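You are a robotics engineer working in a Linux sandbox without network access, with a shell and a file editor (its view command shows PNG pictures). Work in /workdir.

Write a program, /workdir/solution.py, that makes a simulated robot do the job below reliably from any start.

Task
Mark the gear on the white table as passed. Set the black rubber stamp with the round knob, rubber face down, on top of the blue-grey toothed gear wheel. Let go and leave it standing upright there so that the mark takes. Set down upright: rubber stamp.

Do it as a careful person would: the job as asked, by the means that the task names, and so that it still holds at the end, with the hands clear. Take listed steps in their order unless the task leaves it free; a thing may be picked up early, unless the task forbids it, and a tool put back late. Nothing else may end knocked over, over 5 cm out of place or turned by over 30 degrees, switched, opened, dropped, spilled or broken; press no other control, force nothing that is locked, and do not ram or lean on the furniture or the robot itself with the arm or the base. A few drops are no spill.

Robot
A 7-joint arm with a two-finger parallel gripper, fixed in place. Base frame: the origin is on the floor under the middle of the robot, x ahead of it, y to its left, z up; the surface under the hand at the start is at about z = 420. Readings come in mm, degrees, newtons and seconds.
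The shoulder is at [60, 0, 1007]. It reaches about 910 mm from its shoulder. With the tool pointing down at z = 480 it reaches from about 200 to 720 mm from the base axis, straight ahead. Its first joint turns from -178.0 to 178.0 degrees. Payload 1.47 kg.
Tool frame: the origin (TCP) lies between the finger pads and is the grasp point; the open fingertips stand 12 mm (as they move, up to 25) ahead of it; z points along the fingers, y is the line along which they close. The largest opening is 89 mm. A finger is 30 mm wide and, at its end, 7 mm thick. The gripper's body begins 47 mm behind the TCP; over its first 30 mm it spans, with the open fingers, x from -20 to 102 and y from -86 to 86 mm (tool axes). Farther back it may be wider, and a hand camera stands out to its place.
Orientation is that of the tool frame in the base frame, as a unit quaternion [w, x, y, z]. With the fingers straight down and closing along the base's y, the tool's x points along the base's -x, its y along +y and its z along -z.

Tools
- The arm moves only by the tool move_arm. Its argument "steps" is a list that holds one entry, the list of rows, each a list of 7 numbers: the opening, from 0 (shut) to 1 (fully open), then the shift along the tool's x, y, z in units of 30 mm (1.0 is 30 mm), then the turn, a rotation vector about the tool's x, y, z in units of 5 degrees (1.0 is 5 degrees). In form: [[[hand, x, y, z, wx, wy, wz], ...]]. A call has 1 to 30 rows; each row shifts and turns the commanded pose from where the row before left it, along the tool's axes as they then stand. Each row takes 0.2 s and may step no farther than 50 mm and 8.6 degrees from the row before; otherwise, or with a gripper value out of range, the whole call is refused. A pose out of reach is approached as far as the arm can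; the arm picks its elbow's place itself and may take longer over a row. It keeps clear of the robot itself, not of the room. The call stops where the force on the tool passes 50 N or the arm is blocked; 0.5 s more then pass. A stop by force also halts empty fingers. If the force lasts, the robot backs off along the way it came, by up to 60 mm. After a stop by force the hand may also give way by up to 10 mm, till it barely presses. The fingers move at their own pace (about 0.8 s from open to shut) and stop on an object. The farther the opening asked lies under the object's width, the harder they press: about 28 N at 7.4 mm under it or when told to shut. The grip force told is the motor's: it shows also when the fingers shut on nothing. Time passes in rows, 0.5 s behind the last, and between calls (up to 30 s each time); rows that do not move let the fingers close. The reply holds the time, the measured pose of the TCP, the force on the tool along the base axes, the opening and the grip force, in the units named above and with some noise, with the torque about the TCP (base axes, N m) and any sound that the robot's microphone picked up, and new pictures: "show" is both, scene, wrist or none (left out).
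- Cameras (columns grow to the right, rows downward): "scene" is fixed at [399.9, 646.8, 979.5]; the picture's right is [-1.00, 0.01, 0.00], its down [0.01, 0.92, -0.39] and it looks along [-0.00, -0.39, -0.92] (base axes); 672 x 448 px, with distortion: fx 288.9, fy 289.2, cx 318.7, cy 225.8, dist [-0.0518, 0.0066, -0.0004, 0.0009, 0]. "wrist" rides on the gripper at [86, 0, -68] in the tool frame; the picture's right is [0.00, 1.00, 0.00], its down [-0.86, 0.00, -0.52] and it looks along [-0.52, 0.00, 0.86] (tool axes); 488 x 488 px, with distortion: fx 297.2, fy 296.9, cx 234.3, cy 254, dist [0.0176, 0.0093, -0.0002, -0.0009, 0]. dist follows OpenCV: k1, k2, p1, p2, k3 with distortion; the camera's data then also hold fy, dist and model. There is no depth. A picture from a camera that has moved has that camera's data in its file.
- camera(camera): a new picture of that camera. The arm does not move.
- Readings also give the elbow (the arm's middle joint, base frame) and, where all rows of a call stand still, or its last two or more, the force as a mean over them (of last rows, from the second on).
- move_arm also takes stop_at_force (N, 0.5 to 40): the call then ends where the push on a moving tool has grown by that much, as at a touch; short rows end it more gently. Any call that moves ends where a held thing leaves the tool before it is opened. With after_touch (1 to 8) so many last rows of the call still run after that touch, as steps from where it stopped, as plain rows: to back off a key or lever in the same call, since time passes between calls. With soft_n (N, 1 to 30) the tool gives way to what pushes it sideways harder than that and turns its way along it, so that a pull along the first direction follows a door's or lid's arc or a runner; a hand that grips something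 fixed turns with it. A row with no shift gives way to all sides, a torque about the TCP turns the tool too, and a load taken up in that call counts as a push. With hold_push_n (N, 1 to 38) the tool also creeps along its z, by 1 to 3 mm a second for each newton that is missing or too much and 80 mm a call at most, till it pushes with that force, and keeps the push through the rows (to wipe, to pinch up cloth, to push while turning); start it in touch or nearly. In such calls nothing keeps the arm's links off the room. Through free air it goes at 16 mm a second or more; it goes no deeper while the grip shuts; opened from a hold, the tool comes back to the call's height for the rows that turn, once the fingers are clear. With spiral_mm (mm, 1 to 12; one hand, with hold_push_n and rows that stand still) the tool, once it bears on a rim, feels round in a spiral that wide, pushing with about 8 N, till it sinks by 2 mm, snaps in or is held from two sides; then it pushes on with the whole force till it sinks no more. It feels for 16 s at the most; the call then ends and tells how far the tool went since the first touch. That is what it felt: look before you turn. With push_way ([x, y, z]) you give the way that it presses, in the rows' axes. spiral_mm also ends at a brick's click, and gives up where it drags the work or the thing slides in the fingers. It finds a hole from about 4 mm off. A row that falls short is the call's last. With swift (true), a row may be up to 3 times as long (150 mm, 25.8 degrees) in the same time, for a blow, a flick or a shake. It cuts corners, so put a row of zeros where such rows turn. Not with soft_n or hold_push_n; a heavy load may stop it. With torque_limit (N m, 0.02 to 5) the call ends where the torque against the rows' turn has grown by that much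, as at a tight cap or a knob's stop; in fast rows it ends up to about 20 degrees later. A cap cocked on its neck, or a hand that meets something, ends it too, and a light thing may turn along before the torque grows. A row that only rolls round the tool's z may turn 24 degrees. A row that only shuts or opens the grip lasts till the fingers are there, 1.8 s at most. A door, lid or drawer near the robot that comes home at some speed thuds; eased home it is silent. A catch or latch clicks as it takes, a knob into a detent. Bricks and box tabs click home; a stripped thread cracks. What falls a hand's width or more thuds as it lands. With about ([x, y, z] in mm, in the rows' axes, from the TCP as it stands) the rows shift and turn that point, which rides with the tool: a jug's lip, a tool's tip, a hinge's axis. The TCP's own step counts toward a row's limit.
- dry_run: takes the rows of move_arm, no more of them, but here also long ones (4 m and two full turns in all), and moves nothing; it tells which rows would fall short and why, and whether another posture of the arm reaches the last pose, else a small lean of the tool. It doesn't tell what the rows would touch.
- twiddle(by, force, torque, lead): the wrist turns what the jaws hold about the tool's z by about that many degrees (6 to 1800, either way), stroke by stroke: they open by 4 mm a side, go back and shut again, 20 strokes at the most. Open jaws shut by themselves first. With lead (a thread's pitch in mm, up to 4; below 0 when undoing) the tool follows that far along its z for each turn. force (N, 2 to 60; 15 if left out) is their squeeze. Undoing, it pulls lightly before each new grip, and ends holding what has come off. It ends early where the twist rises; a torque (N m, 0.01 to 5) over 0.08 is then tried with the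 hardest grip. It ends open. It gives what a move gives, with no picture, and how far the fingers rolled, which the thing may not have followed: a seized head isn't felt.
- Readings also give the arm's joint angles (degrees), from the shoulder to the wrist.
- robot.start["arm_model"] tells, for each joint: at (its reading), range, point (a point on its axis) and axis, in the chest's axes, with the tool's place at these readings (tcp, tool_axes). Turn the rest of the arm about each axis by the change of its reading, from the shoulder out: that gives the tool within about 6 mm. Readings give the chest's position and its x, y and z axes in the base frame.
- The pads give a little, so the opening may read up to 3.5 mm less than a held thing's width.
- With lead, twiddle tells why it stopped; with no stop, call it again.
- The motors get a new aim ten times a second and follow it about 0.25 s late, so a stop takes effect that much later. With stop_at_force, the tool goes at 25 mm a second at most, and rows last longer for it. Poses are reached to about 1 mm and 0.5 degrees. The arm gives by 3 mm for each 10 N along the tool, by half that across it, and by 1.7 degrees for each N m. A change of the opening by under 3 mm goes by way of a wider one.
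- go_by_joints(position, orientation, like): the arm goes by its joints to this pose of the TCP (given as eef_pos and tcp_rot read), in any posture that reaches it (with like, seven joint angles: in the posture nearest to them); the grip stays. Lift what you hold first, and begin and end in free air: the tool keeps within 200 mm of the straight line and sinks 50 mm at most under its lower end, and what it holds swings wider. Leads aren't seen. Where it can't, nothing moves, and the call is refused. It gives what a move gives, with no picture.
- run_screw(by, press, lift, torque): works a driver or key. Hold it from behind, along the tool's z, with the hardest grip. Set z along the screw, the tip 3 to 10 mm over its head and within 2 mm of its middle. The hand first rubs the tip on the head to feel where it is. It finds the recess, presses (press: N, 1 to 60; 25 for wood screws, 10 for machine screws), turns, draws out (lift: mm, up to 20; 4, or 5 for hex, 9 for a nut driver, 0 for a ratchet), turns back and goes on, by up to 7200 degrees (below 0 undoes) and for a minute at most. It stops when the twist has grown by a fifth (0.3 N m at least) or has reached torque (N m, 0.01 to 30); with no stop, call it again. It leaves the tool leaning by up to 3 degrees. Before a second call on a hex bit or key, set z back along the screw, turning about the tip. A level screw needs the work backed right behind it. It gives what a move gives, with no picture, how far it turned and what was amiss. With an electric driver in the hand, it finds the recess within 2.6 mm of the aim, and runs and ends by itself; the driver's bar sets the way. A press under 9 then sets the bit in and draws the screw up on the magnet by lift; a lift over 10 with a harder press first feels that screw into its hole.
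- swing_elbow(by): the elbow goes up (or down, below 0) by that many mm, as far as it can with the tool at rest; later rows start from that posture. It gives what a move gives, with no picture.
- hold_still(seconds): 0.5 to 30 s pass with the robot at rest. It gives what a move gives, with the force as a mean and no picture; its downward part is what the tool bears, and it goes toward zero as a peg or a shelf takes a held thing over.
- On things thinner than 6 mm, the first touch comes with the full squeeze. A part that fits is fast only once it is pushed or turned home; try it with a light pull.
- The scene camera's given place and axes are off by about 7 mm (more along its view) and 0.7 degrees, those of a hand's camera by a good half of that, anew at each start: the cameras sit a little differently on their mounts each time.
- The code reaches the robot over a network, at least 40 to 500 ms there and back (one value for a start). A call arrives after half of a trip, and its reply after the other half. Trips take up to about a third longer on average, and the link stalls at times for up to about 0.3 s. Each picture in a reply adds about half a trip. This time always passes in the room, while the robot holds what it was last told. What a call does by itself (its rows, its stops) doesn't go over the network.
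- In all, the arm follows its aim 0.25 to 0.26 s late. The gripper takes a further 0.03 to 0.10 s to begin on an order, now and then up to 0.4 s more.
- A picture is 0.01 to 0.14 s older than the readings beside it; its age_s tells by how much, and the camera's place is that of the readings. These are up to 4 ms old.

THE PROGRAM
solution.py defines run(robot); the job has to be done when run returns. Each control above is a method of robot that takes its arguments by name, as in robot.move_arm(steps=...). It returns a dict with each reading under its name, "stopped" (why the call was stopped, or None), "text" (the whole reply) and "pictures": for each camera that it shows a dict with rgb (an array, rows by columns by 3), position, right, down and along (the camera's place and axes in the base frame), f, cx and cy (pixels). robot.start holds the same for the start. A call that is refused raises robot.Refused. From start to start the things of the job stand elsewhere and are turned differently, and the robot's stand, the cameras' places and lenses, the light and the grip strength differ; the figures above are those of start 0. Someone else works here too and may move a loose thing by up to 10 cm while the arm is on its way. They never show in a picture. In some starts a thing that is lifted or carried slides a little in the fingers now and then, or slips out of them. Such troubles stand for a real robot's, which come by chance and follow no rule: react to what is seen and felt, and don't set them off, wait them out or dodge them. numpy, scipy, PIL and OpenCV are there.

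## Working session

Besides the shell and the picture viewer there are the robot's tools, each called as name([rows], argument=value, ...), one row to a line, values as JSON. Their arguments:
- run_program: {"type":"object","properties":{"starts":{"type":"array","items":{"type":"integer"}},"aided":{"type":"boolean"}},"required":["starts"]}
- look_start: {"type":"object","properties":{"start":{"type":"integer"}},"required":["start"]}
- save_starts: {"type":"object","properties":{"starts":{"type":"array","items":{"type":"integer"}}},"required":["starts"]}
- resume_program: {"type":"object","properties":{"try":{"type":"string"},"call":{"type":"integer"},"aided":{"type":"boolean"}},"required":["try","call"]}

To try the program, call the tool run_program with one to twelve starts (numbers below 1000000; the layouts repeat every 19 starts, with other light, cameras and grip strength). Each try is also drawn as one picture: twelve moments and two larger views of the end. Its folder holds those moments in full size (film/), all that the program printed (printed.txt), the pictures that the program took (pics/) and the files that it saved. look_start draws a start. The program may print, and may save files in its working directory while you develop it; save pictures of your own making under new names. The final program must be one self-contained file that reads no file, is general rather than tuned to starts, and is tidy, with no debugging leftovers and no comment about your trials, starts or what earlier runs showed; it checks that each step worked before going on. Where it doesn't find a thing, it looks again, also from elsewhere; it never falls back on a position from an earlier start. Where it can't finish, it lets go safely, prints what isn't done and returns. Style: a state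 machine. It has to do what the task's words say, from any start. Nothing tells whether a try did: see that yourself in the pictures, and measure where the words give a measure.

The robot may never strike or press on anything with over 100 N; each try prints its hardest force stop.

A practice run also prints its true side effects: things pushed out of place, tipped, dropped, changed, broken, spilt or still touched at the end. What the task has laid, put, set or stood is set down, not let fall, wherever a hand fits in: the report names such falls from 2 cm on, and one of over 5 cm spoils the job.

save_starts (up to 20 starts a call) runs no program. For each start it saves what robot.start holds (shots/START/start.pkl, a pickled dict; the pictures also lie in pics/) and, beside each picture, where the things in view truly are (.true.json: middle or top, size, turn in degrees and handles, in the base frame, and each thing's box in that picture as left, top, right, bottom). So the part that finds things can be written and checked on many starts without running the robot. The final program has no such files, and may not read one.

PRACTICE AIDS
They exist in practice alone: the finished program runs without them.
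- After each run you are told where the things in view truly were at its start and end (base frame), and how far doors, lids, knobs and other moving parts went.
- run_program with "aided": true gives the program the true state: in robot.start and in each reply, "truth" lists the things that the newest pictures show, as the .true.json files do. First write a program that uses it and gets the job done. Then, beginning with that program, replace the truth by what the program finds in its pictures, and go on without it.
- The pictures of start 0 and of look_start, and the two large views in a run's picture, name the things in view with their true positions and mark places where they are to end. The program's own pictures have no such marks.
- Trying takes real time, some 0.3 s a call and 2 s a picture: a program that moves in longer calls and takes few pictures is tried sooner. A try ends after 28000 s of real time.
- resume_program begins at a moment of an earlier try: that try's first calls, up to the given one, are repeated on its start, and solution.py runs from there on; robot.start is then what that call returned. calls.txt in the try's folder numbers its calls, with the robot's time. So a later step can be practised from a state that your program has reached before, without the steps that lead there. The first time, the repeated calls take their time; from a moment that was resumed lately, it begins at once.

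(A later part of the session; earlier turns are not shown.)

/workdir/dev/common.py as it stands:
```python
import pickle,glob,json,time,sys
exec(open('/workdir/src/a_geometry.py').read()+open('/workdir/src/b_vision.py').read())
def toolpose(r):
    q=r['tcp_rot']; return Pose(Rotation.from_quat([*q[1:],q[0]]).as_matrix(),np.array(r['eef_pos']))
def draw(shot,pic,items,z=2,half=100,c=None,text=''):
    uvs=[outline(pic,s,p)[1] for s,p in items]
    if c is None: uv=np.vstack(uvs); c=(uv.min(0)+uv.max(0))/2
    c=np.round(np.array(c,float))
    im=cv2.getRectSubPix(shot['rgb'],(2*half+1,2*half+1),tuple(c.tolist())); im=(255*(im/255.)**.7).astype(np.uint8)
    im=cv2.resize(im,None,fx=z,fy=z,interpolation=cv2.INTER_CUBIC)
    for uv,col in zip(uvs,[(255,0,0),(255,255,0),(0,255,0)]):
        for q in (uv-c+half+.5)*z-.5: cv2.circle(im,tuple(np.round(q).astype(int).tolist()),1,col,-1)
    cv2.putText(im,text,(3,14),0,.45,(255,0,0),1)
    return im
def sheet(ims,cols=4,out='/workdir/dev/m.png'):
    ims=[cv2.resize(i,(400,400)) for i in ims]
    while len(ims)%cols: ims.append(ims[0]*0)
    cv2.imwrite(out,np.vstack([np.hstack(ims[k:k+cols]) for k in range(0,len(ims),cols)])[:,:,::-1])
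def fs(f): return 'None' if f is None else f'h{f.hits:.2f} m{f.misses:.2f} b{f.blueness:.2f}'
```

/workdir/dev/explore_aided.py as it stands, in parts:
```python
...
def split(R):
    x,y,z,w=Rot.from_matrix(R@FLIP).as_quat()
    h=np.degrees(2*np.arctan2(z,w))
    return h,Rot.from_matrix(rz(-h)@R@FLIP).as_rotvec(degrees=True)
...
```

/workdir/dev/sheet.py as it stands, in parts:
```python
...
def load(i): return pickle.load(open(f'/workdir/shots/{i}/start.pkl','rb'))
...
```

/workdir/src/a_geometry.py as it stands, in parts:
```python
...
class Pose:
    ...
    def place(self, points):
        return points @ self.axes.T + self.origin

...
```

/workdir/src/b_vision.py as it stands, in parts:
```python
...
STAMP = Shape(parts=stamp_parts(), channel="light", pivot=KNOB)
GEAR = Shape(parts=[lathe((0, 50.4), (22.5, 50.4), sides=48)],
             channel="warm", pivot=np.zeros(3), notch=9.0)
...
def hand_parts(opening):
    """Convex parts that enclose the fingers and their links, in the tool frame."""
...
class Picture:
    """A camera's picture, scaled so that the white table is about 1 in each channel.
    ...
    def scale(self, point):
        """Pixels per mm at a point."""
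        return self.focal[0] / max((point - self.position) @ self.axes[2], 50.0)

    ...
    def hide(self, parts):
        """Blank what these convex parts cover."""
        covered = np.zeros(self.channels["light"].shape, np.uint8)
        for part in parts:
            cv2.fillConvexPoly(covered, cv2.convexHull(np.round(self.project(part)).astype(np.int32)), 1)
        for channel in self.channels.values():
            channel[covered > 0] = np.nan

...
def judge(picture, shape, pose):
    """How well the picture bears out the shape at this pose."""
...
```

run_program(starts=[29,30,31,32,33,34,35,36,37,38,39,40], aided=true)

```text
start 29: the program ran to its end; ended at 63 s after 40 calls; force stops 0; side effects: none; picture: runs/010_start29/film.png
truly, at the start (base frame, mm): rubber stamp middle [375.0, -9.0, 459.0], turned -125.0 degrees; drive gear middle [565.0, 149.0, 433.0], turned 60.0 degrees
truly, at the end (base frame, mm): rubber stamp middle [562.0, 151.0, 485.0], turned -118.0 degrees; drive gear middle [565.0, 149.0, 433.0], turned 60.0 degrees; ink pad middle [700.0, 34.0, 428.0], turned 0.0 degrees
CARRY: dev drop
Done: the stamp stands upright on the gear.

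start 30: the program ran to its end; ended at 123 s after 60 calls; force stops 0; side effects: none; picture: runs/010_start30/film.png
truly, at the start (base frame, mm): rubber stamp middle [384.0, 235.0, 459.0], turned -66.0 degrees; drive gear middle [268.0, 548.0, 433.0], turned 157.0 degrees; ink pad middle [476.0, 447.0, 428.0], turned 45.0 degrees
truly, at the end (base frame, mm): rubber stamp middle [268.0, 546.0, 485.0], turned 109.0 degrees; drive gear middle [268.0, 548.0, 433.0], turned 157.0 degrees; ink pad middle [476.0, 447.0, 428.0], turned 45.0 degrees
CARRY: dev drop
Done: the stamp stands upright on the gear.

start 31: the program ran to its end; ended at 95 s after 59 calls; force stops 0; side effects: none; picture: runs/010_start31/film.png
truly, at the start (base frame, mm): rubber stamp middle [549.0, 186.0, 459.0], turned -28.0 degrees; drive gear middle [373.0, 280.0, 433.0], turned -74.0 degrees; ink pad middle [613.0, 377.0, 428.0], turned 45.0 degrees
truly, at the end (base frame, mm): rubber stamp middle [374.0, 280.0, 485.0], turned 81.0 degrees; drive gear middle [373.0, 280.0, 433.0], turned -74.0 degrees; ink pad middle [613.0, 377.0, 428.0], turned 45.0 degrees
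CARRY: dev drop
Done: the stamp stands upright on the gear.

start 32: the program ran to its end; ended at 60 s after 41 calls; force stops 0; side effects: none; picture: runs/010_start32/film.png
truly, at the start (base frame, mm): rubber stamp middle [318.0, 379.0, 459.0], turned -168.0 degrees; drive gear middle [297.0, 604.0, 433.0], turned 40.0 degrees
truly, at the end (base frame, mm): rubber stamp middle [298.0, 602.0, 485.0], turned -156.0 degrees; drive gear middle [297.0, 604.0, 433.0], turned 40.0 degrees
CARRY: dev drop
Done: the stamp stands upright on the gear.

start 33: the program ran to its end; ended at 65 s after 40 calls; force stops 0; side effects: none; picture: runs/010_start33/film.png
truly, at the start (base frame, mm): rubber stamp middle [689.0, 225.0, 459.0], turned -112.0 degrees; drive gear middle [342.0, 445.0, 433.0], turned -10.0 degrees
truly, at the end (base frame, mm): rubber stamp middle [342.0, 444.0, 485.0], turned -71.0 degrees; drive gear middle [342.0, 445.0, 433.0], turned -10.0 degrees; ink pad middle [639.0, 422.0, 428.0], turned 45.0 degrees
CARRY: dev drop
Done: the stamp stands upright on the gear.

start 34: the program ran to its end; ended at 81 s after 40 calls; force stops 0; side effects: none; picture: runs/010_start34/film.png
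truly, at the start (base frame, mm): rubber stamp middle [491.0, 278.0, 459.0], turned -155.0 degrees; drive gear middle [219.0, 578.0, 433.0], turned -80.0 degrees
truly, at the end (base frame, mm): rubber stamp middle [218.0, 578.0, 485.0], turned -109.0 degrees; drive gear middle [219.0, 578.0, 433.0], turned -80.0 degrees
CARRY: dev drop
Done: the stamp stands upright on the gear.

start 35: the program ran to its end; ended at 88 s after 41 calls; force stops 0; side effects: none; picture: runs/010_start35/film.png
truly, at the start (base frame, mm): rubber stamp middle [713.0, 154.0, 459.0], turned -75.0 degrees; drive gear middle [284.0, 366.0, 433.0], turned -87.0 degrees
truly, at the end (base frame, mm): rubber stamp middle [284.0, 366.0, 485.0], turned -32.0 degrees; drive gear middle [284.0, 366.0, 433.0], turned -87.0 degrees
CARRY: dev drop
Done: the stamp stands upright on the gear.

start 36: the program ran to its end; ended at 127 s after 65 calls; force stops 0; side effects: none; picture: runs/010_start36/film.png
truly, at the start (base frame, mm): rubber stamp middle [634.0, -24.0, 459.0], turned -112.0 degrees; drive gear middle [392.0, 554.0, 433.0], turned 118.0 degrees; ink pad middle [609.0, 227.0, 428.0], turned 45.0 degrees
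truly, at the end (base frame, mm): rubber stamp middle [391.0, 551.0, 485.0], turned -126.0 degrees; drive gear middle [392.0, 554.0, 433.0], turned 118.0 degrees
CARRY: dev drop
Done: the stamp stands upright on the gear.

start 37: the program ran to its end; ended at 74 s after 40 calls; force stops 0; side effects: none; picture: runs/010_start37/film.png
truly, at the start (base frame, mm): rubber stamp middle [289.0, 370.0, 459.0], turned -53.0 degrees; drive gear middle [103.0, 522.0, 433.0], turned -25.0 degrees; ink pad middle [492.0, 498.0, 428.0], turned 45.0 degrees
truly, at the end (base frame, mm): rubber stamp middle [105.0, 522.0, 485.0], turned -26.0 degrees; drive gear middle [103.0, 522.0, 433.0], turned -25.0 degrees
CARRY: the stamp has slipped out of the fingers
Done: the stamp stands upright on the gear.

start 38: the program ran to its end; ended at 73 s after 42 calls; force stops 0; side effects: none; picture: runs/010_start38/film.png
truly, at the start (base frame, mm): rubber stamp middle [570.0, 151.0, 459.0], turned 155.0 degrees; drive gear middle [204.0, 651.0, 433.0], turned 159.0 degrees; ink pad middle [637.0, 467.0, 428.0], turned 45.0 degrees
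truly, at the end (base frame, mm): rubber stamp middle [205.0, 651.0, 485.0], turned -151.0 degrees; drive gear middle [204.0, 651.0, 433.0], turned 159.0 degrees
CARRY: dev drop
Done: the stamp stands upright on the gear.

start 39: the program ran to its end; ended at 156 s after 73 calls; force stops 0; side effects: none; picture: runs/010_start39/film.png
truly, at the start (base frame, mm): rubber stamp middle [417.0, -141.0, 459.0], turned 66.0 degrees; drive gear middle [674.0, 17.0, 433.0], turned 13.0 degrees; ink pad middle [550.0, -184.0, 428.0], turned 0.0 degrees
truly, at the end (base frame, mm): rubber stamp middle [672.0, 16.0, 485.0], turned -89.0 degrees; drive gear middle [674.0, 17.0, 433.0], turned 13.0 degrees; ink pad middle [553.0, -188.0, 428.0], turned 0.0 degrees
CARRY: dev drop
SET_ASIDE: the stamp has slipped out of the fingers
Done: the stamp stands upright on the gear.

start 40: the program ran to its end; ended at 68 s after 41 calls; force stops 0; side effects: none; picture: runs/010_start40/film.png
truly, at the start (base frame, mm): rubber stamp middle [506.0, 295.0, 459.0], turned 74.0 degrees; drive gear middle [148.0, 514.0, 433.0], turned -15.0 degrees; ink pad middle [518.0, 490.0, 428.0], turned 45.0 degrees
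truly, at the end (base frame, mm): rubber stamp middle [149.0, 513.0, 485.0], turned 122.0 degrees; drive gear middle [148.0, 514.0, 433.0], turned -15.0 degrees
CARRY: dev drop
Done: the stamp stands upright on the gear.
```

```bash
cd /workdir && python dev/summ.py 010; for d in runs/010_*; do echo $d; grep DEV $d/trace.txt; sed -n '/^RECOVER/,$p' $d/trace.txt | grep -B1 find_stamp | head -2 | sed 's/.*(.S.,/S/' | cut -c1-110; done; sed -n '/^DEV/,$p' runs/010_start39/trace.txt | cut -c1-190
```

```text
010_start29 ([-3.0, 2.0, 52.0], 0) minhits [0.69, 0.76] None 0 SLID 0 SHORT 0 []  
010_start30 ([0.0, -2.0, 52.0], 0) minhits [0.69, 0.77] None 0 SLID 0 SHORT 0 []  
010_start31 ([1.0, 0.0, 52.0], 0) minhits [0.69, 0.82] None 0 SLID 0 SHORT 0 []  
010_start32 ([1.0, -2.0, 52.0], 0) minhits [0.62, 0.9] None 1 SLID 0 SHORT 0 []  
010_start33 ([0.0, -1.0, 52.0], 0) minhits [0.67, 0.93] None 0 SLID 0 SHORT 0 []  
010_start34 ([-1.0, 0.0, 52.0], 0) minhits [0.69, 0.92] None 0 SLID 0 SHORT 0 []  
010_start35 ([0.0, 0.0, 52.0], 0) minhits [0.69, 0.66] None 0 SLID 0 SHORT 0 []  
010_start36 ([-1.0, -3.0, 52.0], 0) minhits [0.6, 0.63] None 2 SLID 0 SHORT 0 []  
010_start37 ([2.0, 0.0, 52.0], 0) minhits [0.69, 0.82] None 1 SLID 1 SHORT 0 []  [([0.0, 1.0, 7.0], 1, 30.1), ([1.0, 1.0, 7.0], 0, 30.1)]
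010_start38 ([1.0, 0.0, 52.0], 0) minhits [0.6, 0.92] None 2 SLID 0 SHORT 0 []  
010_start39 ([-2.0, -1.0, 52.0], 0) minhits [0.61, 0.78] None 1 SLID 0 SHORT 0 ["'the stamp has slipped out of the fingers')"] [('ink p', 'set_aside', [3.0, -2.0])] 
010_start40 ([1.0, -1.0, 52.0], 0) minhits [0.69, 0.73] None 1 SLID 0 SHORT 0 []  
runs/010_start29
DEV DROP at 22.57013606347561
S [539.0, 128.0, 485.0], -120.0, 0) ('G', [565.0, 149.0, 433.0])   
       find_stamp [539.1 128.3 485.7] yaw 61 tilt 0.3 h0.82 m0.00 b1.37 1.1s 
runs/010_start30
DEV DROP at 54.62133661292065
S [259.0, 424.0, 436.0], -20.0, 89) ('G', [268.0, 548.0, 433.0])   
       find_stamp [261.2 425.2 435.3] yaw -20 tilt 90.1 h0.96 m0.00 b1.31 1.1s 
runs/010_start31
DEV DROP at 64.18852904029355
S [504.0, 214.0, 443.0], 155.0, 108) ('G', [373.0, 280.0, 433.0])   
       find_stamp [504.9 212.6 442. ] yaw 155 tilt 108.3 h0.96 m0.03 b1.42 1.3s 
runs/010_start32
DEV DROP at 56.170655039199794
S [303.0, 535.0, 459.0], -158.0, 0) ('G', [297.0, 604.0, 433.0])   
       find_stamp [303.  536.3 459.7] yaw -158 tilt 0.2 h0.90 m0.00 b1.35 1.1s 
runs/010_start33
DEV DROP at 70.28742194566328
S [409.0, 400.0, 459.0], -79.0, 0) ('G', [342.0, 445.0, 433.0])   
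       find_stamp [408.9 399.4 458.6] yaw 101 tilt 0.1 h1.00 m0.00 b1.41 1.4s 
runs/010_start34
DEV DROP at 70.28167835307318
S [283.0, 519.0, 459.0], -117.0, 0) ('G', [219.0, 578.0, 433.0])   
       find_stamp [283.5 518.9 457.6] yaw 63 tilt 0.5 h1.00 m0.00 b1.38 1.6s 
runs/010_start35
DEV DROP at 37.117747375169756
S [315.0, 353.0, 485.0], -37.0, 0) ('G', [284.0, 366.0, 433.0])   
       find_stamp [314.6 353.9 485.2] yaw 143 tilt 0.5 h0.81 m0.00 b1.31 1.1s 
runs/010_start36
DEV DROP at 46.477260177201316
S [487.0, 406.0, 436.0], 172.0, 89) ('G', [392.0, 554.0, 433.0])   
       find_stamp [486.8 403.6 434.3] yaw 172 tilt 88.4 h0.63 m0.15 b1.29 3.0s 
runs/010_start37
DEV DROP at 54.84776175770235
S [229.0, 426.0, 459.0], -41.0, 0) ('G', [103.0, 522.0, 433.0])   
       find_stamp [230.4 426.4 459.9] yaw 139 tilt 0.4 h1.00 m0.00 b1.37 1.1s 
runs/010_start38
DEV DROP at 39.73312586861701
S [226.0, 610.0, 485.0], -152.0, 0) ('G', [204.0, 651.0, 433.0])   
       find_stamp [225.6 610.  483.9] yaw 28 tilt 0.3 h0.97 m0.00 b1.42 1.4s 
runs/010_start39
DEV DROP at 57.40888445485509
S [571.0, -74.0, 436.0], 159.0, 89) ('G', [674.0, 17.0, 433.0])   
       find_stamp [571.  -73.5 437.1] yaw -21 tilt 89.2 h0.80 m0.13 b1.34 3.0s 
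runs/010_start40
DEV DROP at 28.55817442886223
S [167.0, 501.0, 485.0], 120.0, 0) ('G', [148.0, 514.0, 433.0])   
       find_stamp [166.8 500.  484.6] yaw -61 tilt 0.6 h0.84 m0.02 b1.38 1.1s 
DEV DROP at 57.40888445485509
   35.2 16 n [614 -18 533] w 30.8 28.1 F [-0.7, 0.1, -0.5] q [ -7  66   2 102 -24   0  16] ('S', [614.0, -18.0, 507.0], 80.0, 1) ('G', [674.0, 17.0, 433.0])   
   36.5 2 n [635  -4 529] w 53.3 0.1 F [-0.2, -0.7, 0.0] q [ -6  68   3  97 -23   3  16] ('S', [571.0, -74.0, 436.0], 159.0, 89) ('G', [674.0, 17.0, 433.0])   
RECOVER
   37.9 2 n [636  -4 529] w 53.3 0.0 F [0.1, -0.2, 0.2] q [ -6  68   3  97 -23   3  16] ('S', [571.0, -74.0, 436.0], 159.0, 89) ('G', [674.0, 17.0, 433.0])   
   39.7 3 n [636  -4 529] w 89.0 0.1 F [-0.8, 0.0, 0.8] q [ -6  68   3  97 -23   3  16] ('S', [571.0, -74.0, 436.0], 159.0, 89) ('G', [674.0, 17.0, 433.0])   
   41.6 4 n [634  -6 600] w 89.0 0.0 F [0.3, 0.2, 0.0] q [-10  56   6 106 -28   7  19] ('S', [571.0, -74.0, 436.0], 159.0, 89) ('G', [674.0, 17.0, 433.0])   
INSPECT_STAMP
   43.0 2 n [638  -5 600] w 89.0 0.1 F [0.3, -0.5, -0.5] q [-13  60  13  94 -23  29  14] ('S', [571.0, -74.0, 436.0], 159.0, 89) ('G', [674.0, 17.0, 433.0])   
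   44.0 1 w [638  -4 600] w 89.0 0.0 F [0.0, 0.6, 0.6] q [-13  60  13  94 -23  29  14] ('S', [571.0, -74.0, 436.0], 159.0, 89) ('G', [674.0, 17.0, 433.0])   
       find_stamp [571.  -73.5 437.1] yaw -21 tilt 89.2 h0.80 m0.13 b1.34 3.0s 
DESCEND
   50.9 12 n [ 561 -100  564] w 89.0 0.0 F [0.9, 0.3, 0.0] q [-85 102  57  96 -46  40 -92] ('S', [571.0, -74.0, 436.0], 159.0, 89) ('G', [674.0, 17.0, 433.0])   
   54.1 6 n [560 -98 504] w 89.0 0.0 F [0.1, 0.1, 0.1] q [ -79  106   53   88  -40   38 -100] ('S', [571.0, -74.0, 436.0], 159.0, 89) ('G', [674.0, 17.0, 433.0])   
   55.1 1 w [560 -98 505] w 89.0 0.1 F [-0.3, 0.1, -0.1] q [ -79  106   53   88  -40   38 -100] ('S', [571.0, -74.0, 436.0], 159.0, 89) ('G', [674.0, 17.0, 433.0])   
       find_stamp [569.9 -75.  433.1] yaw 159 tilt 88.1 h0.98 m0.00 b1.46 0.0s 
   58.4 6 n [ 559 -102  452] w 89.0 0.1 F [0.0, 0.1, 0.1] q [ -72  109   49   77  -28   38 -110] ('S', [571.0, -74.0, 436.0], 159.0, 89) ('G', [674.0, 17.0, 433.0])   
   59.5 1 w [ 559 -102  453] w 89.0 0.0 F [0.2, 0.1, -0.1] q [ -72  109   49   77  -28   38 -110] ('S', [571.0, -74.0, 436.0], 159.0, 89) ('G', [674.0, 17.0, 433.0])   
       find_stamp [570.5 -75.1 434.5] yaw 159 tilt 87.5 h0.94 m0.05 b1.47 0.0s 
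GRIP
   61.7 3 n [ 559 -102  453] w 31.4 27.4 F [-1.3, 0.6, -0.2] q [ -72  109   49   77  -28   38 -110] ('S', [570.0, -74.0, 436.0], 159.0, 89) ('G', [674.0, 17.0, 433.0])   
LIFT
   63.4 4 n [ 559 -104  501] w 31.4 28.0 F [-0.1, 0.7, -1.1] q [ -75  102   49   87  -28   36 -106] ('S', [570.0, -75.0, 483.0], 159.0, 89) ('G', [674.0, 17.0, 433.0])   
SET_ASIDE
   68.1 17 n [ 433 -146  536] w 29.4 1.9 F [0.0, -1.6, 0.6] q [-12  69 -10  90  11  60  -8] ('S', [444.0, -197.0, 444.0], 13.0, 107) ('G', [674.0, 17.0, 433.0])   
!! Setback('the stamp has slipped out of the fingers')
RECOVER
   69.2 2 n [ 433 -146  534] w 0.0 21.1 F [0.2, -0.6, 0.2] q [-12  69 -10  90  11  60  -8] ('S', [437.0, -199.0, 436.0], -34.0, 89) ('G', [674.0, 17.0, 433.0]) stopped in row 2: the held thi
   71.5 3 n [ 433 -146  534] w 88.7 0.1 F [0.6, 0.3, 0.3] q [-12  69 -10  90  11  60  -8] ('S', [437.0, -199.0, 436.0], -34.0, 89) ('G', [674.0, 17.0, 433.0])   
   73.3 4 n [ 432 -145  601] w 88.7 0.1 F [0.1, -0.3, 0.4] q [-10  58 -11  98  10  63  -8] ('S', [437.0, -199.0, 436.0], -34.0, 89) ('G', [674.0, 17.0, 433.0])   
INSPECT_STAMP
   75.4 6 n [ 417 -140  601] w 88.7 0.1 F [0.4, 0.3, -0.3] q [-17  42   0 138  20   0 -19] ('S', [437.0, -199.0, 436.0], -34.0, 89) ('G', [674.0, 17.0, 433.0])   
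   76.4 1 w [ 417 -140  600] w 88.7 0.1 F [0.3, -0.4, -0.3] q [-17  42   0 138  20   0 -19] ('S', [437.0, -199.0, 436.0], -34.0, 89) ('G', [674.0, 17.0, 433.0])   
       find_stamp [ 432.7 -203.8  425.5] yaw 146 tilt 85.5 h0.78 m0.01 b1.37 3.3s 
DESCEND
   83.4 12 n [ 416 -230  565] w 88.7 0.0 F [-0.6, 0.2, 0.3] q [-111   92   49  111  -42   38 -100] ('S', [437.0, -199.0, 436.0], -34.0, 89) ('G', [674.0, 17.0, 433.0])   
   86.6 6 n [ 414 -230  506] w 88.7 0.1 F [-0.1, -0.7, 0.8] q [-108   98   46  102  -42   37 -104] ('S', [437.0, -199.0, 436.0], -34.0, 89) ('G', [674.0, 17.0, 433.0])   
   87.7 1 w [ 414 -230  506] w 88.7 0.0 F [0.3, -0.2, -0.9] q [-108   98   46  102  -42   37 -104] ('S', [437.0, -199.0, 436.0], -34.0, 89) ('G', [674.0, 17.0, 433.0])   
       find_stamp [ 436.3 -199.9  432.7] yaw 146 tilt 87.1 h0.99 m0.00 b1.50 0.0s 
   91.1 6 n [ 419 -224  451] w 88.7 0.1 F [0.1, -0.7, 0.7] q [-104  106   44   92  -41   37 -109] ('S', [437.0, -199.0, 436.0], -34.0, 89) ('G', [674.0, 17.0, 433.0])   
   92.2 1 w [ 419 -224  451] w 88.7 0.1 F [0.3, -0.6, 0.3] q [-104  106   44   92  -41   37 -109] ('S', [437.0, -199.0, 436.0], -34.0, 89) ('G', [674.0, 17.0, 433.0])   
       find_stamp [ 436.7 -200.2  434.1] yaw 146 tilt 87.3 h0.99 m0.01 b1.51 0.0s 
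GRIP
   94.5 3 n [ 420 -224  451] w 31.8 27.7 F [0.3, 0.7, 0.1] q [-104  106   44   92  -41   37 -109] ('S', [437.0, -199.0, 436.0], -34.0, 89) ('G', [674.0, 17.0, 433.0])   
LIFT
   96.4 5 n [ 420 -225  501] w 31.8 27.6 F [0.2, 0.6, -2.1] q [-106   99   45  101  -41   36 -105] ('S', [437.0, -200.0, 485.0], -34.0, 89) ('G', [674.0, 17.0, 433.0])   
SET_ASIDE
   100.8 16 n [ 433 -146  533] w 31.8 27.7 F [-0.3, -0.1, -0.6] q [-19  70  -2  87   1  62  -2] ('S', [419.0, -142.0, 502.0], -109.0, 2) ('G', [674.0, 17.0, 433.0])   
   106.5 27 n [ 434 -148  490] w 31.8 27.8 F [1.1, -0.8, 1.8] q [-19  78  -2  80   1  62  -2] ('S', [421.0, -143.0, 460.0], -109.0, 2) ('G', [674.0, 17.0, 433.0]) stopped in row 24: the forc
   108.5 3 n [ 434 -147  490] w 88.8 0.1 F [0.3, -0.1, -0.3] q [-19  78  -2  80   1  62  -2] ('S', [421.0, -143.0, 459.0], -109.0, 0) ('G', [674.0, 17.0, 433.0])   
   110.6 6 n [ 433 -147  600] w 88.8 0.1 F [0.3, 0.0, 0.2] q [-19  59  -2  95   1  66  -2] ('S', [421.0, -143.0, 459.0], -109.0, 0) ('G', [674.0, 17.0, 433.0])   
INSPECT_GEAR
   113.6 10 n [674  15 599] w 88.8 0.1 F [0.2, 0.4, -1.3] q [-1 62  2 87 -5 27  3] ('S', [421.0, -143.0, 459.0], -109.0, 0) ('G', [674.0, 17.0, 433.0])   
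   114.7 1 w [674  15 599] w 88.8 0.0 F [0.4, -0.6, -0.5] q [-1 62  2 87 -5 27  3] ('S', [421.0, -143.0, 459.0], -109.0, 0) ('G', [674.0, 17.0, 433.0])   
       find_gear [673.4  16.5 433.7] yaw 0 tilt 0.0 h1.00 m0.00 b1.67 0.1s 
INSPECT_STAMP
   117.8 10 n [ 420 -139  601] w 88.8 0.1 F [-0.1, 0.9, 0.0] q [-22  42   0 139  -1  -1  -1] ('S', [421.0, -143.0, 459.0], -109.0, 0) ('G', [674.0, 17.0, 433.0])   
   118.9 1 w [ 420 -139  601] w 88.8 0.0 F [-0.8, -0.1, 0.0] q [-22  42   0 139  -1  -1  -1] ('S', [421.0, -143.0, 459.0], -109.0, 0) ('G', [674.0, 17.0, 433.0])   
       find_stamp [ 420.6 -143.4  460. ] yaw 71 tilt 0.3 h1.00 m0.00 b1.40 0.0s 
DESCEND
   120.7 2 n [ 421 -143  594] w 88.8 0.0 F [0.3, -0.4, -0.2] q [-23  46   0 144  -2 -22  -2] ('S', [421.0, -143.0, 459.0], -109.0, 0) ('G', [674.0, 17.0, 433.0])   
   123.9 6 n [ 420 -143  537] w 88.8 0.1 F [0.0, -0.2, 0.5] q [-22  59   0 137  -2 -28  -2] ('S', [421.0, -143.0, 459.0], -109.0, 0) ('G', [674.0, 17.0, 433.0])   
   125.0 1 w [ 420 -143  538] w 88.8 0.1 F [0.0, -0.8, 0.4] q [-22  59   0 137  -2 -28  -2] ('S', [421.0, -143.0, 459.0], -109.0, 0) ('G', [674.0, 17.0, 433.0])   
       find_stamp [ 420.9 -143.1  460.3] yaw 71 tilt 0.4 h1.00 m0.00 b1.43 0.0s 
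   128.2 6 n [ 421 -143  482] w 88.8 0.1 F [0.0, 1.6, 1.0] q [-22  70   0 128  -2 -30  -2] ('S', [421.0, -143.0, 459.0], -109.0, 0) ('G', [674.0, 17.0, 433.0])   
   129.4 1 w [ 421 -143  482] w 88.8 0.0 F [1.0, 1.3, -0.6] q [-22  70   0 128  -2 -30  -2] ('S', [421.0, -143.0, 459.0], -109.0, 0) ('G', [674.0, 17.0, 433.0])   
       find_stamp [ 420.8 -143.3  459.6] yaw 71 tilt 0.3 h0.99 m0.00 b1.58 0.0s 
GRIP
   131.7 3 n [ 421 -143  482] w 31.4 27.6 F [-0.2, -0.4, 0.5] q [-22  70   0 128  -2 -30  -2] ('S', [421.0, -143.0, 459.0], -109.0, 0) ('G', [674.0, 17.0, 433.0])   
LIFT
   133.3 4 n [ 421 -145  527] w 31.4 27.9 F [-0.3, -0.6, -0.4] q [-22  61   0 135  -2 -28  -2] ('S', [421.0, -145.0, 504.0], -109.0, 0) ('G', [674.0, 17.0, 433.0])   
CARRY
   138.8 21 n [672  17 528] w 31.4 28.3 F [-0.3, 0.2, 0.4] q [ 2 72 -1 88  0  8  0] ('S', [672.0, 17.0, 505.0], -89.0, 0) ('G', [674.0, 17.0, 433.0])   
ALIGN
   139.8 1 w [672  17 528] w 31.4 28.0 F [0.1, -0.3, -0.2] q [ 2 72  0 88  0  8  0] ('S', [672.0, 17.0, 505.0], -89.0, 0) ('G', [674.0, 17.0, 433.0])   
       follow_held_stamp [672.3  17.1 505.6] yaw 91 tilt 0.3 h0.32 m0.00 b1.63 0.2s 
       find_gear [673.5  16.8 434.3] yaw -0 tilt 0.0 h0.61 m0.01 b1.72 0.1s 
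SET_DOWN
   143.7 15 n [673  16 508] w 31.4 27.8 F [0.1, -0.5, 1.2] q [ 2 76  0 84  0  8  0] ('S', [673.0, 16.0, 485.0], -89.0, 0) ('G', [674.0, 17.0, 433.0]) stopped in row 12: the force on the tool
   144.7 1 w [673  16 508] w 31.4 28.1 F [-0.5, 0.6, 0.8] q [ 2 76  0 85  0  8  0] ('S', [672.0, 16.0, 485.0], -89.0, 0) ('G', [674.0, 17.0, 433.0])   
       follow_held_stamp [672.9  15.6 485.8] yaw 91 tilt 0.3 h0.36 m0.01 b1.70 0.2s 
       find_gear [673.5  16.9 434.4] yaw -0 tilt 0.0 h0.63 m0.01 b1.71 0.1s 
   147.3 3 n [673  16 508] w 88.5 0.1 F [-0.5, -0.1, 0.9] q [ 2 76  0 85  0  8  0] ('S', [672.0, 16.0, 485.0], -89.0, 0) ('G', [674.0, 17.0, 433.0])   
   149.3 5 n [672  16 601] w 88.5 0.0 F [0.0, 0.5, -0.5] q [ 2 60  0 97  0 11  0] ('S', [672.0, 16.0, 485.0], -89.0, 0) ('G', [674.0, 17.0, 433.0])   
VERIFY
   150.5 2 n [673  16 602] w 88.5 0.1 F [-0.2, -1.1, 0.2] q [ 1 62  0 88  0 27  0] ('S', [672.0, 16.0, 485.0], -89.0, 0) ('G', [674.0, 17.0, 433.0])   
   152.4 5 n [673  17 602] w 88.5 0.1 F [-0.1, 0.2, 1.0] q [ 2 62  0 88  0 27  0] ('S', [672.0, 16.0, 485.0], -89.0, 0) ('G', [674.0, 17.0, 433.0])   
   153.5 1 w [673  17 602] w 88.5 0.1 F [0.6, -0.2, 1.6] q [ 2 62  0 88  0 27  0] ('S', [672.0, 16.0, 485.0], -89.0, 0) ('G', [674.0, 17.0, 433.0])   
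       find_gear [673.1  16.9 433.6] yaw 0 tilt 0.0 h0.88 m0.01 b1.68 0.1s 
       find_stamp [672.3  15.7 485.8] yaw 91 tilt 0.0 h0.88 m0.00 b1.41 0.0s 
WITHDRAW
   155.5 4 n [673  15 710] w 88.5 0.0 F [-0.6, 0.0, 0.6] q [ 1 46  0 95  0 35  0] ('S', [672.0, 16.0, 485.0], -89.0, 0) ('G', [674.0, 17.0, 433.0])   
```

View /workdir/runs/010_start39/film.png

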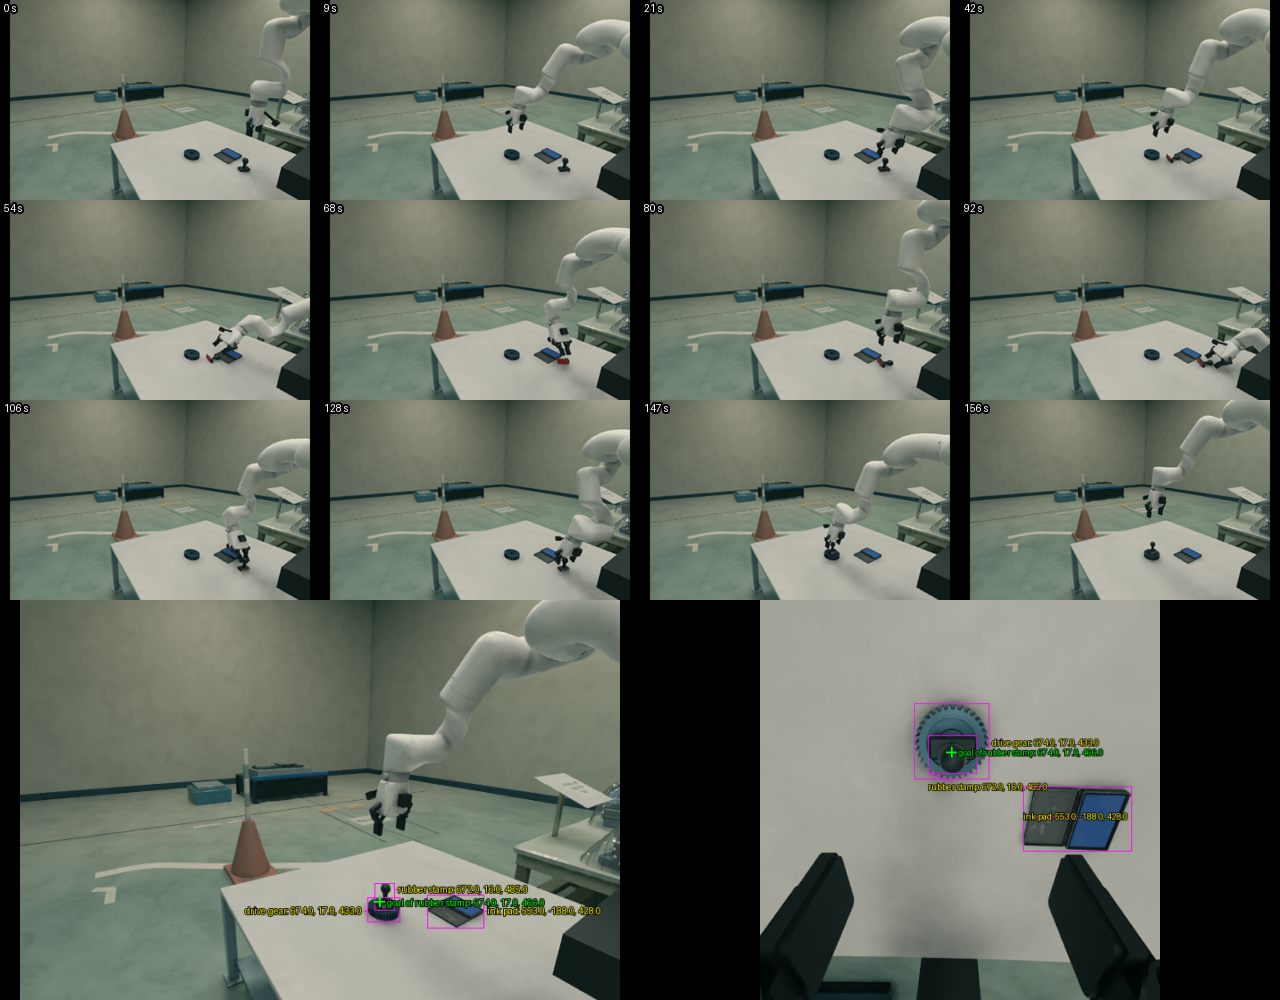

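```bash
cd /workdir && cat > dev/replay.py <<'E'
"""Replays the logged finder calls with the present vision code. usage: replay.py 'runglobs' finder [threshold]"""
exec(open('/workdir/dev/common.py').read())
from multiprocessing import Pool
np.set_printoptions(suppress=True,linewidth=200)
def picture_of(r,pos):
    cam=list(r['pictures'])[0]; shot=r['pictures'][cam]; tl=toolpose(r); sh=pos-np.array(shot['position'])
    if cam=='scene': return cam,shot,Picture(shot,12)
    pic=Picture(shot,0 if np.abs(sh).max()>1e-6 else 4,sh); pic.hide([tl.place(p) for p in hand_parts(r['grip_width'])]); return cam,shot,pic
def one(d):
    out=[]
    for k,r in enumerate(pickle.load(open(d+'/log.pkl','rb'))):
        for name,res,pos,args in r.get('fits',[]):
            if name!=FINDER: continue
            cam,shot,pic=picture_of(r,pos); args=[Pose(*a) if isinstance(a,tuple) else a for a in args]
            S,dz,nm=(GEAR,13,'drive gear') if 'gear' in name else (STAMP,39,'rubber stamp')
            t={t['name']:t for t in r.get('truth',[])}.get(nm)
            t0=time.time(); p=globals()[name](pic,*args); t0=time.time()-t0
            if p is None:
                if t and r['state']!='survey': out.append((d[14:],k,r['state'],cam,None,None,0,1,t['tilt'],t0,cv2.resize(shot['rgb'],(400,400))))
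                continue
            j=judge(pic,S,p); e=p.place(np.array([0,0,dz]))-t['centre'] if t else np.zeros(3)*np.nan; et=p.tilt-t['tilt'] if t else np.nan
            bad=j.score<THR or (r['state']!='survey' and (np.linalg.norm(e)>6 or abs(et)>5)) or np.linalg.norm(e)>45
            im=draw(shot,pic,[(S,p)],half=int(np.clip(75*pic.scale(p.origin),40,130)),z=3,text=f'{d[14:]} {r["state"]} {fs(j)} e{np.linalg.norm(e):.0f}') if bad else None
            out.append((d[14:],k,r['state'],cam,e,et,j.hits,j.misses,t['tilt'] if t else 0,t0,im))
    return out
FINDER=sys.argv[2]; THR=float(sys.argv[3]) if len(sys.argv)>3 else .72
if __name__=='__main__':
    ds=sorted(sum([glob.glob(f'/workdir/runs/{a}_*') for a in sys.argv[1].split(',')],[]))
    with Pool(4) as P: res=sum(P.map(one,ds),[])
    st={}; ims=[]
    for d,k,s,cam,e,et,h,m,tilt,t,im in res:
        if im is not None: ims.append(im); print(d,k,s,cam,None if e is None else e.round(1),None if et is None else round(et,1),'h%.2f m%.2f'%(h,m),'tilt',tilt)
        if e is not None and np.isfinite(et): st.setdefault((s,cam,'lying' if tilt>35 else 'up'),[]).append([np.hypot(*e[:2]),e[2],abs(et),h,m,t])
    for k,v in sorted(st.items()): print(k,len(v),'xy,z,tilt,h,m,t:',*[np.percentile(c,[0,50,100]).round(2) for c in np.array(v).T])
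    if ims: sheet(ims[:16])
E
nproc; export OMP_NUM_THREADS=1; time python dev/replay.py 008,009,010 find_stamp 0.78
```

```text
2
009_start22 17 inspect_stamp wrist [1.1 1.7 7.3] 2.0 h0.95 m0.05 tilt 0
009_start24 11 descend wrist [-1.2  0.1 -0.5] 0.2 h0.76 m0.00 tilt 0
009_start26 10 descend wrist [0.7 0.3 0.6] 0.3 h0.78 m0.01 tilt 0
010_start29 10 descend wrist [0.3 0.4 0.3] 0.1 h0.76 m0.00 tilt 0
010_start30 1 survey wrist [-1.3  5.2 -2.8] 0.4 h0.60 m0.02 tilt 0
010_start30 24 descend wrist [ 0.1  0.6 -1.7] 1.1 h0.77 m0.00 tilt 89
010_start35 23 descend wrist [-0.7  0.2 -0.6] 0.6 h0.75 m0.00 tilt 0
010_start35 25 descend wrist [-0.1  0.4  0.7] 0.4 h0.66 m0.00 tilt 0
010_start36 21 inspect_stamp wrist [-0.2 -2.4 -1.7] -0.6 h0.63 m0.15 tilt 89
010_start39 20 inspect_stamp wrist [0.  0.5 1.1] 0.2 h0.80 m0.13 tilt 89
010_start39 33 inspect_stamp wrist [ -4.3  -4.8 -10.5] -3.5 h0.78 m0.01 tilt 89
010_start40 23 descend wrist [ 0.  -0.8  0.1] 0.6 h0.74 m0.02 tilt 0
010_start40 25 descend wrist [ 0.  -0.9  0.3] 0.6 h0.73 m0.03 tilt 0
('descend', 'wrist', 'lying') 10 xy,z,tilt,h,m,t: [0.62 1.2  1.6 ] [-3.73 -2.1  -0.34] [0.17 1.29 1.93] [0.77 0.96 1.  ] [0.   0.   0.05] [0.02 0.03 8.26]
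('descend', 'wrist', 'up') 82 xy,z,tilt,h,m,t: [0.07 0.59 1.88] [-1.6   0.35  1.68] [0.07 0.37 0.89] [0.66 1.   1.  ] [0.   0.   0.03] [0.02 0.07 7.87]
('inspect_stamp', 'wrist', 'lying') 5 xy,z,tilt,h,m,t: [0.47 2.36 6.5 ] [-10.45  -1.01   1.12] [0.15 0.63 3.47] [0.63 0.8  0.96] [0.   0.03 0.15] [1.59 2.69 6.92]
('inspect_stamp', 'wrist', 'up') 41 xy,z,tilt,h,m,t: [0.13 0.86 2.79] [-2.85 -0.27  7.34] [0.03 0.32 2.03] [0.81 1.   1.  ] [0.   0.   0.05] [0.02 0.06 3.08]
('survey', 'scene', 'up') 6 xy,z,tilt,h,m,t: [ 5.34 10.86 15.22] [-5.95  7.36 17.18] [0.02 0.31 0.73] [0.98 1.   1.  ] [0. 0. 0.] [2.07 2.27 2.32]
('survey', 'wrist', 'up') 21 xy,z,tilt,h,m,t: [0.83 2.68 5.35] [-3.42 -0.97  3.97] [0.08 0.39 1.13] [0.6  0.98 1.  ] [0.   0.   0.04] [1.43 2.58 6.83]
('verify', 'wrist', 'up') 27 xy,z,tilt,h,m,t: [0.15 0.85 2.45] [-3.5  -0.01  1.26] [0.04 0.36 1.55] [0.81 0.92 0.97] [0.   0.   0.03] [0.02 0.06 0.09]
real	0m58.572s
user	1m46.919s
sys	0m1.017s
```

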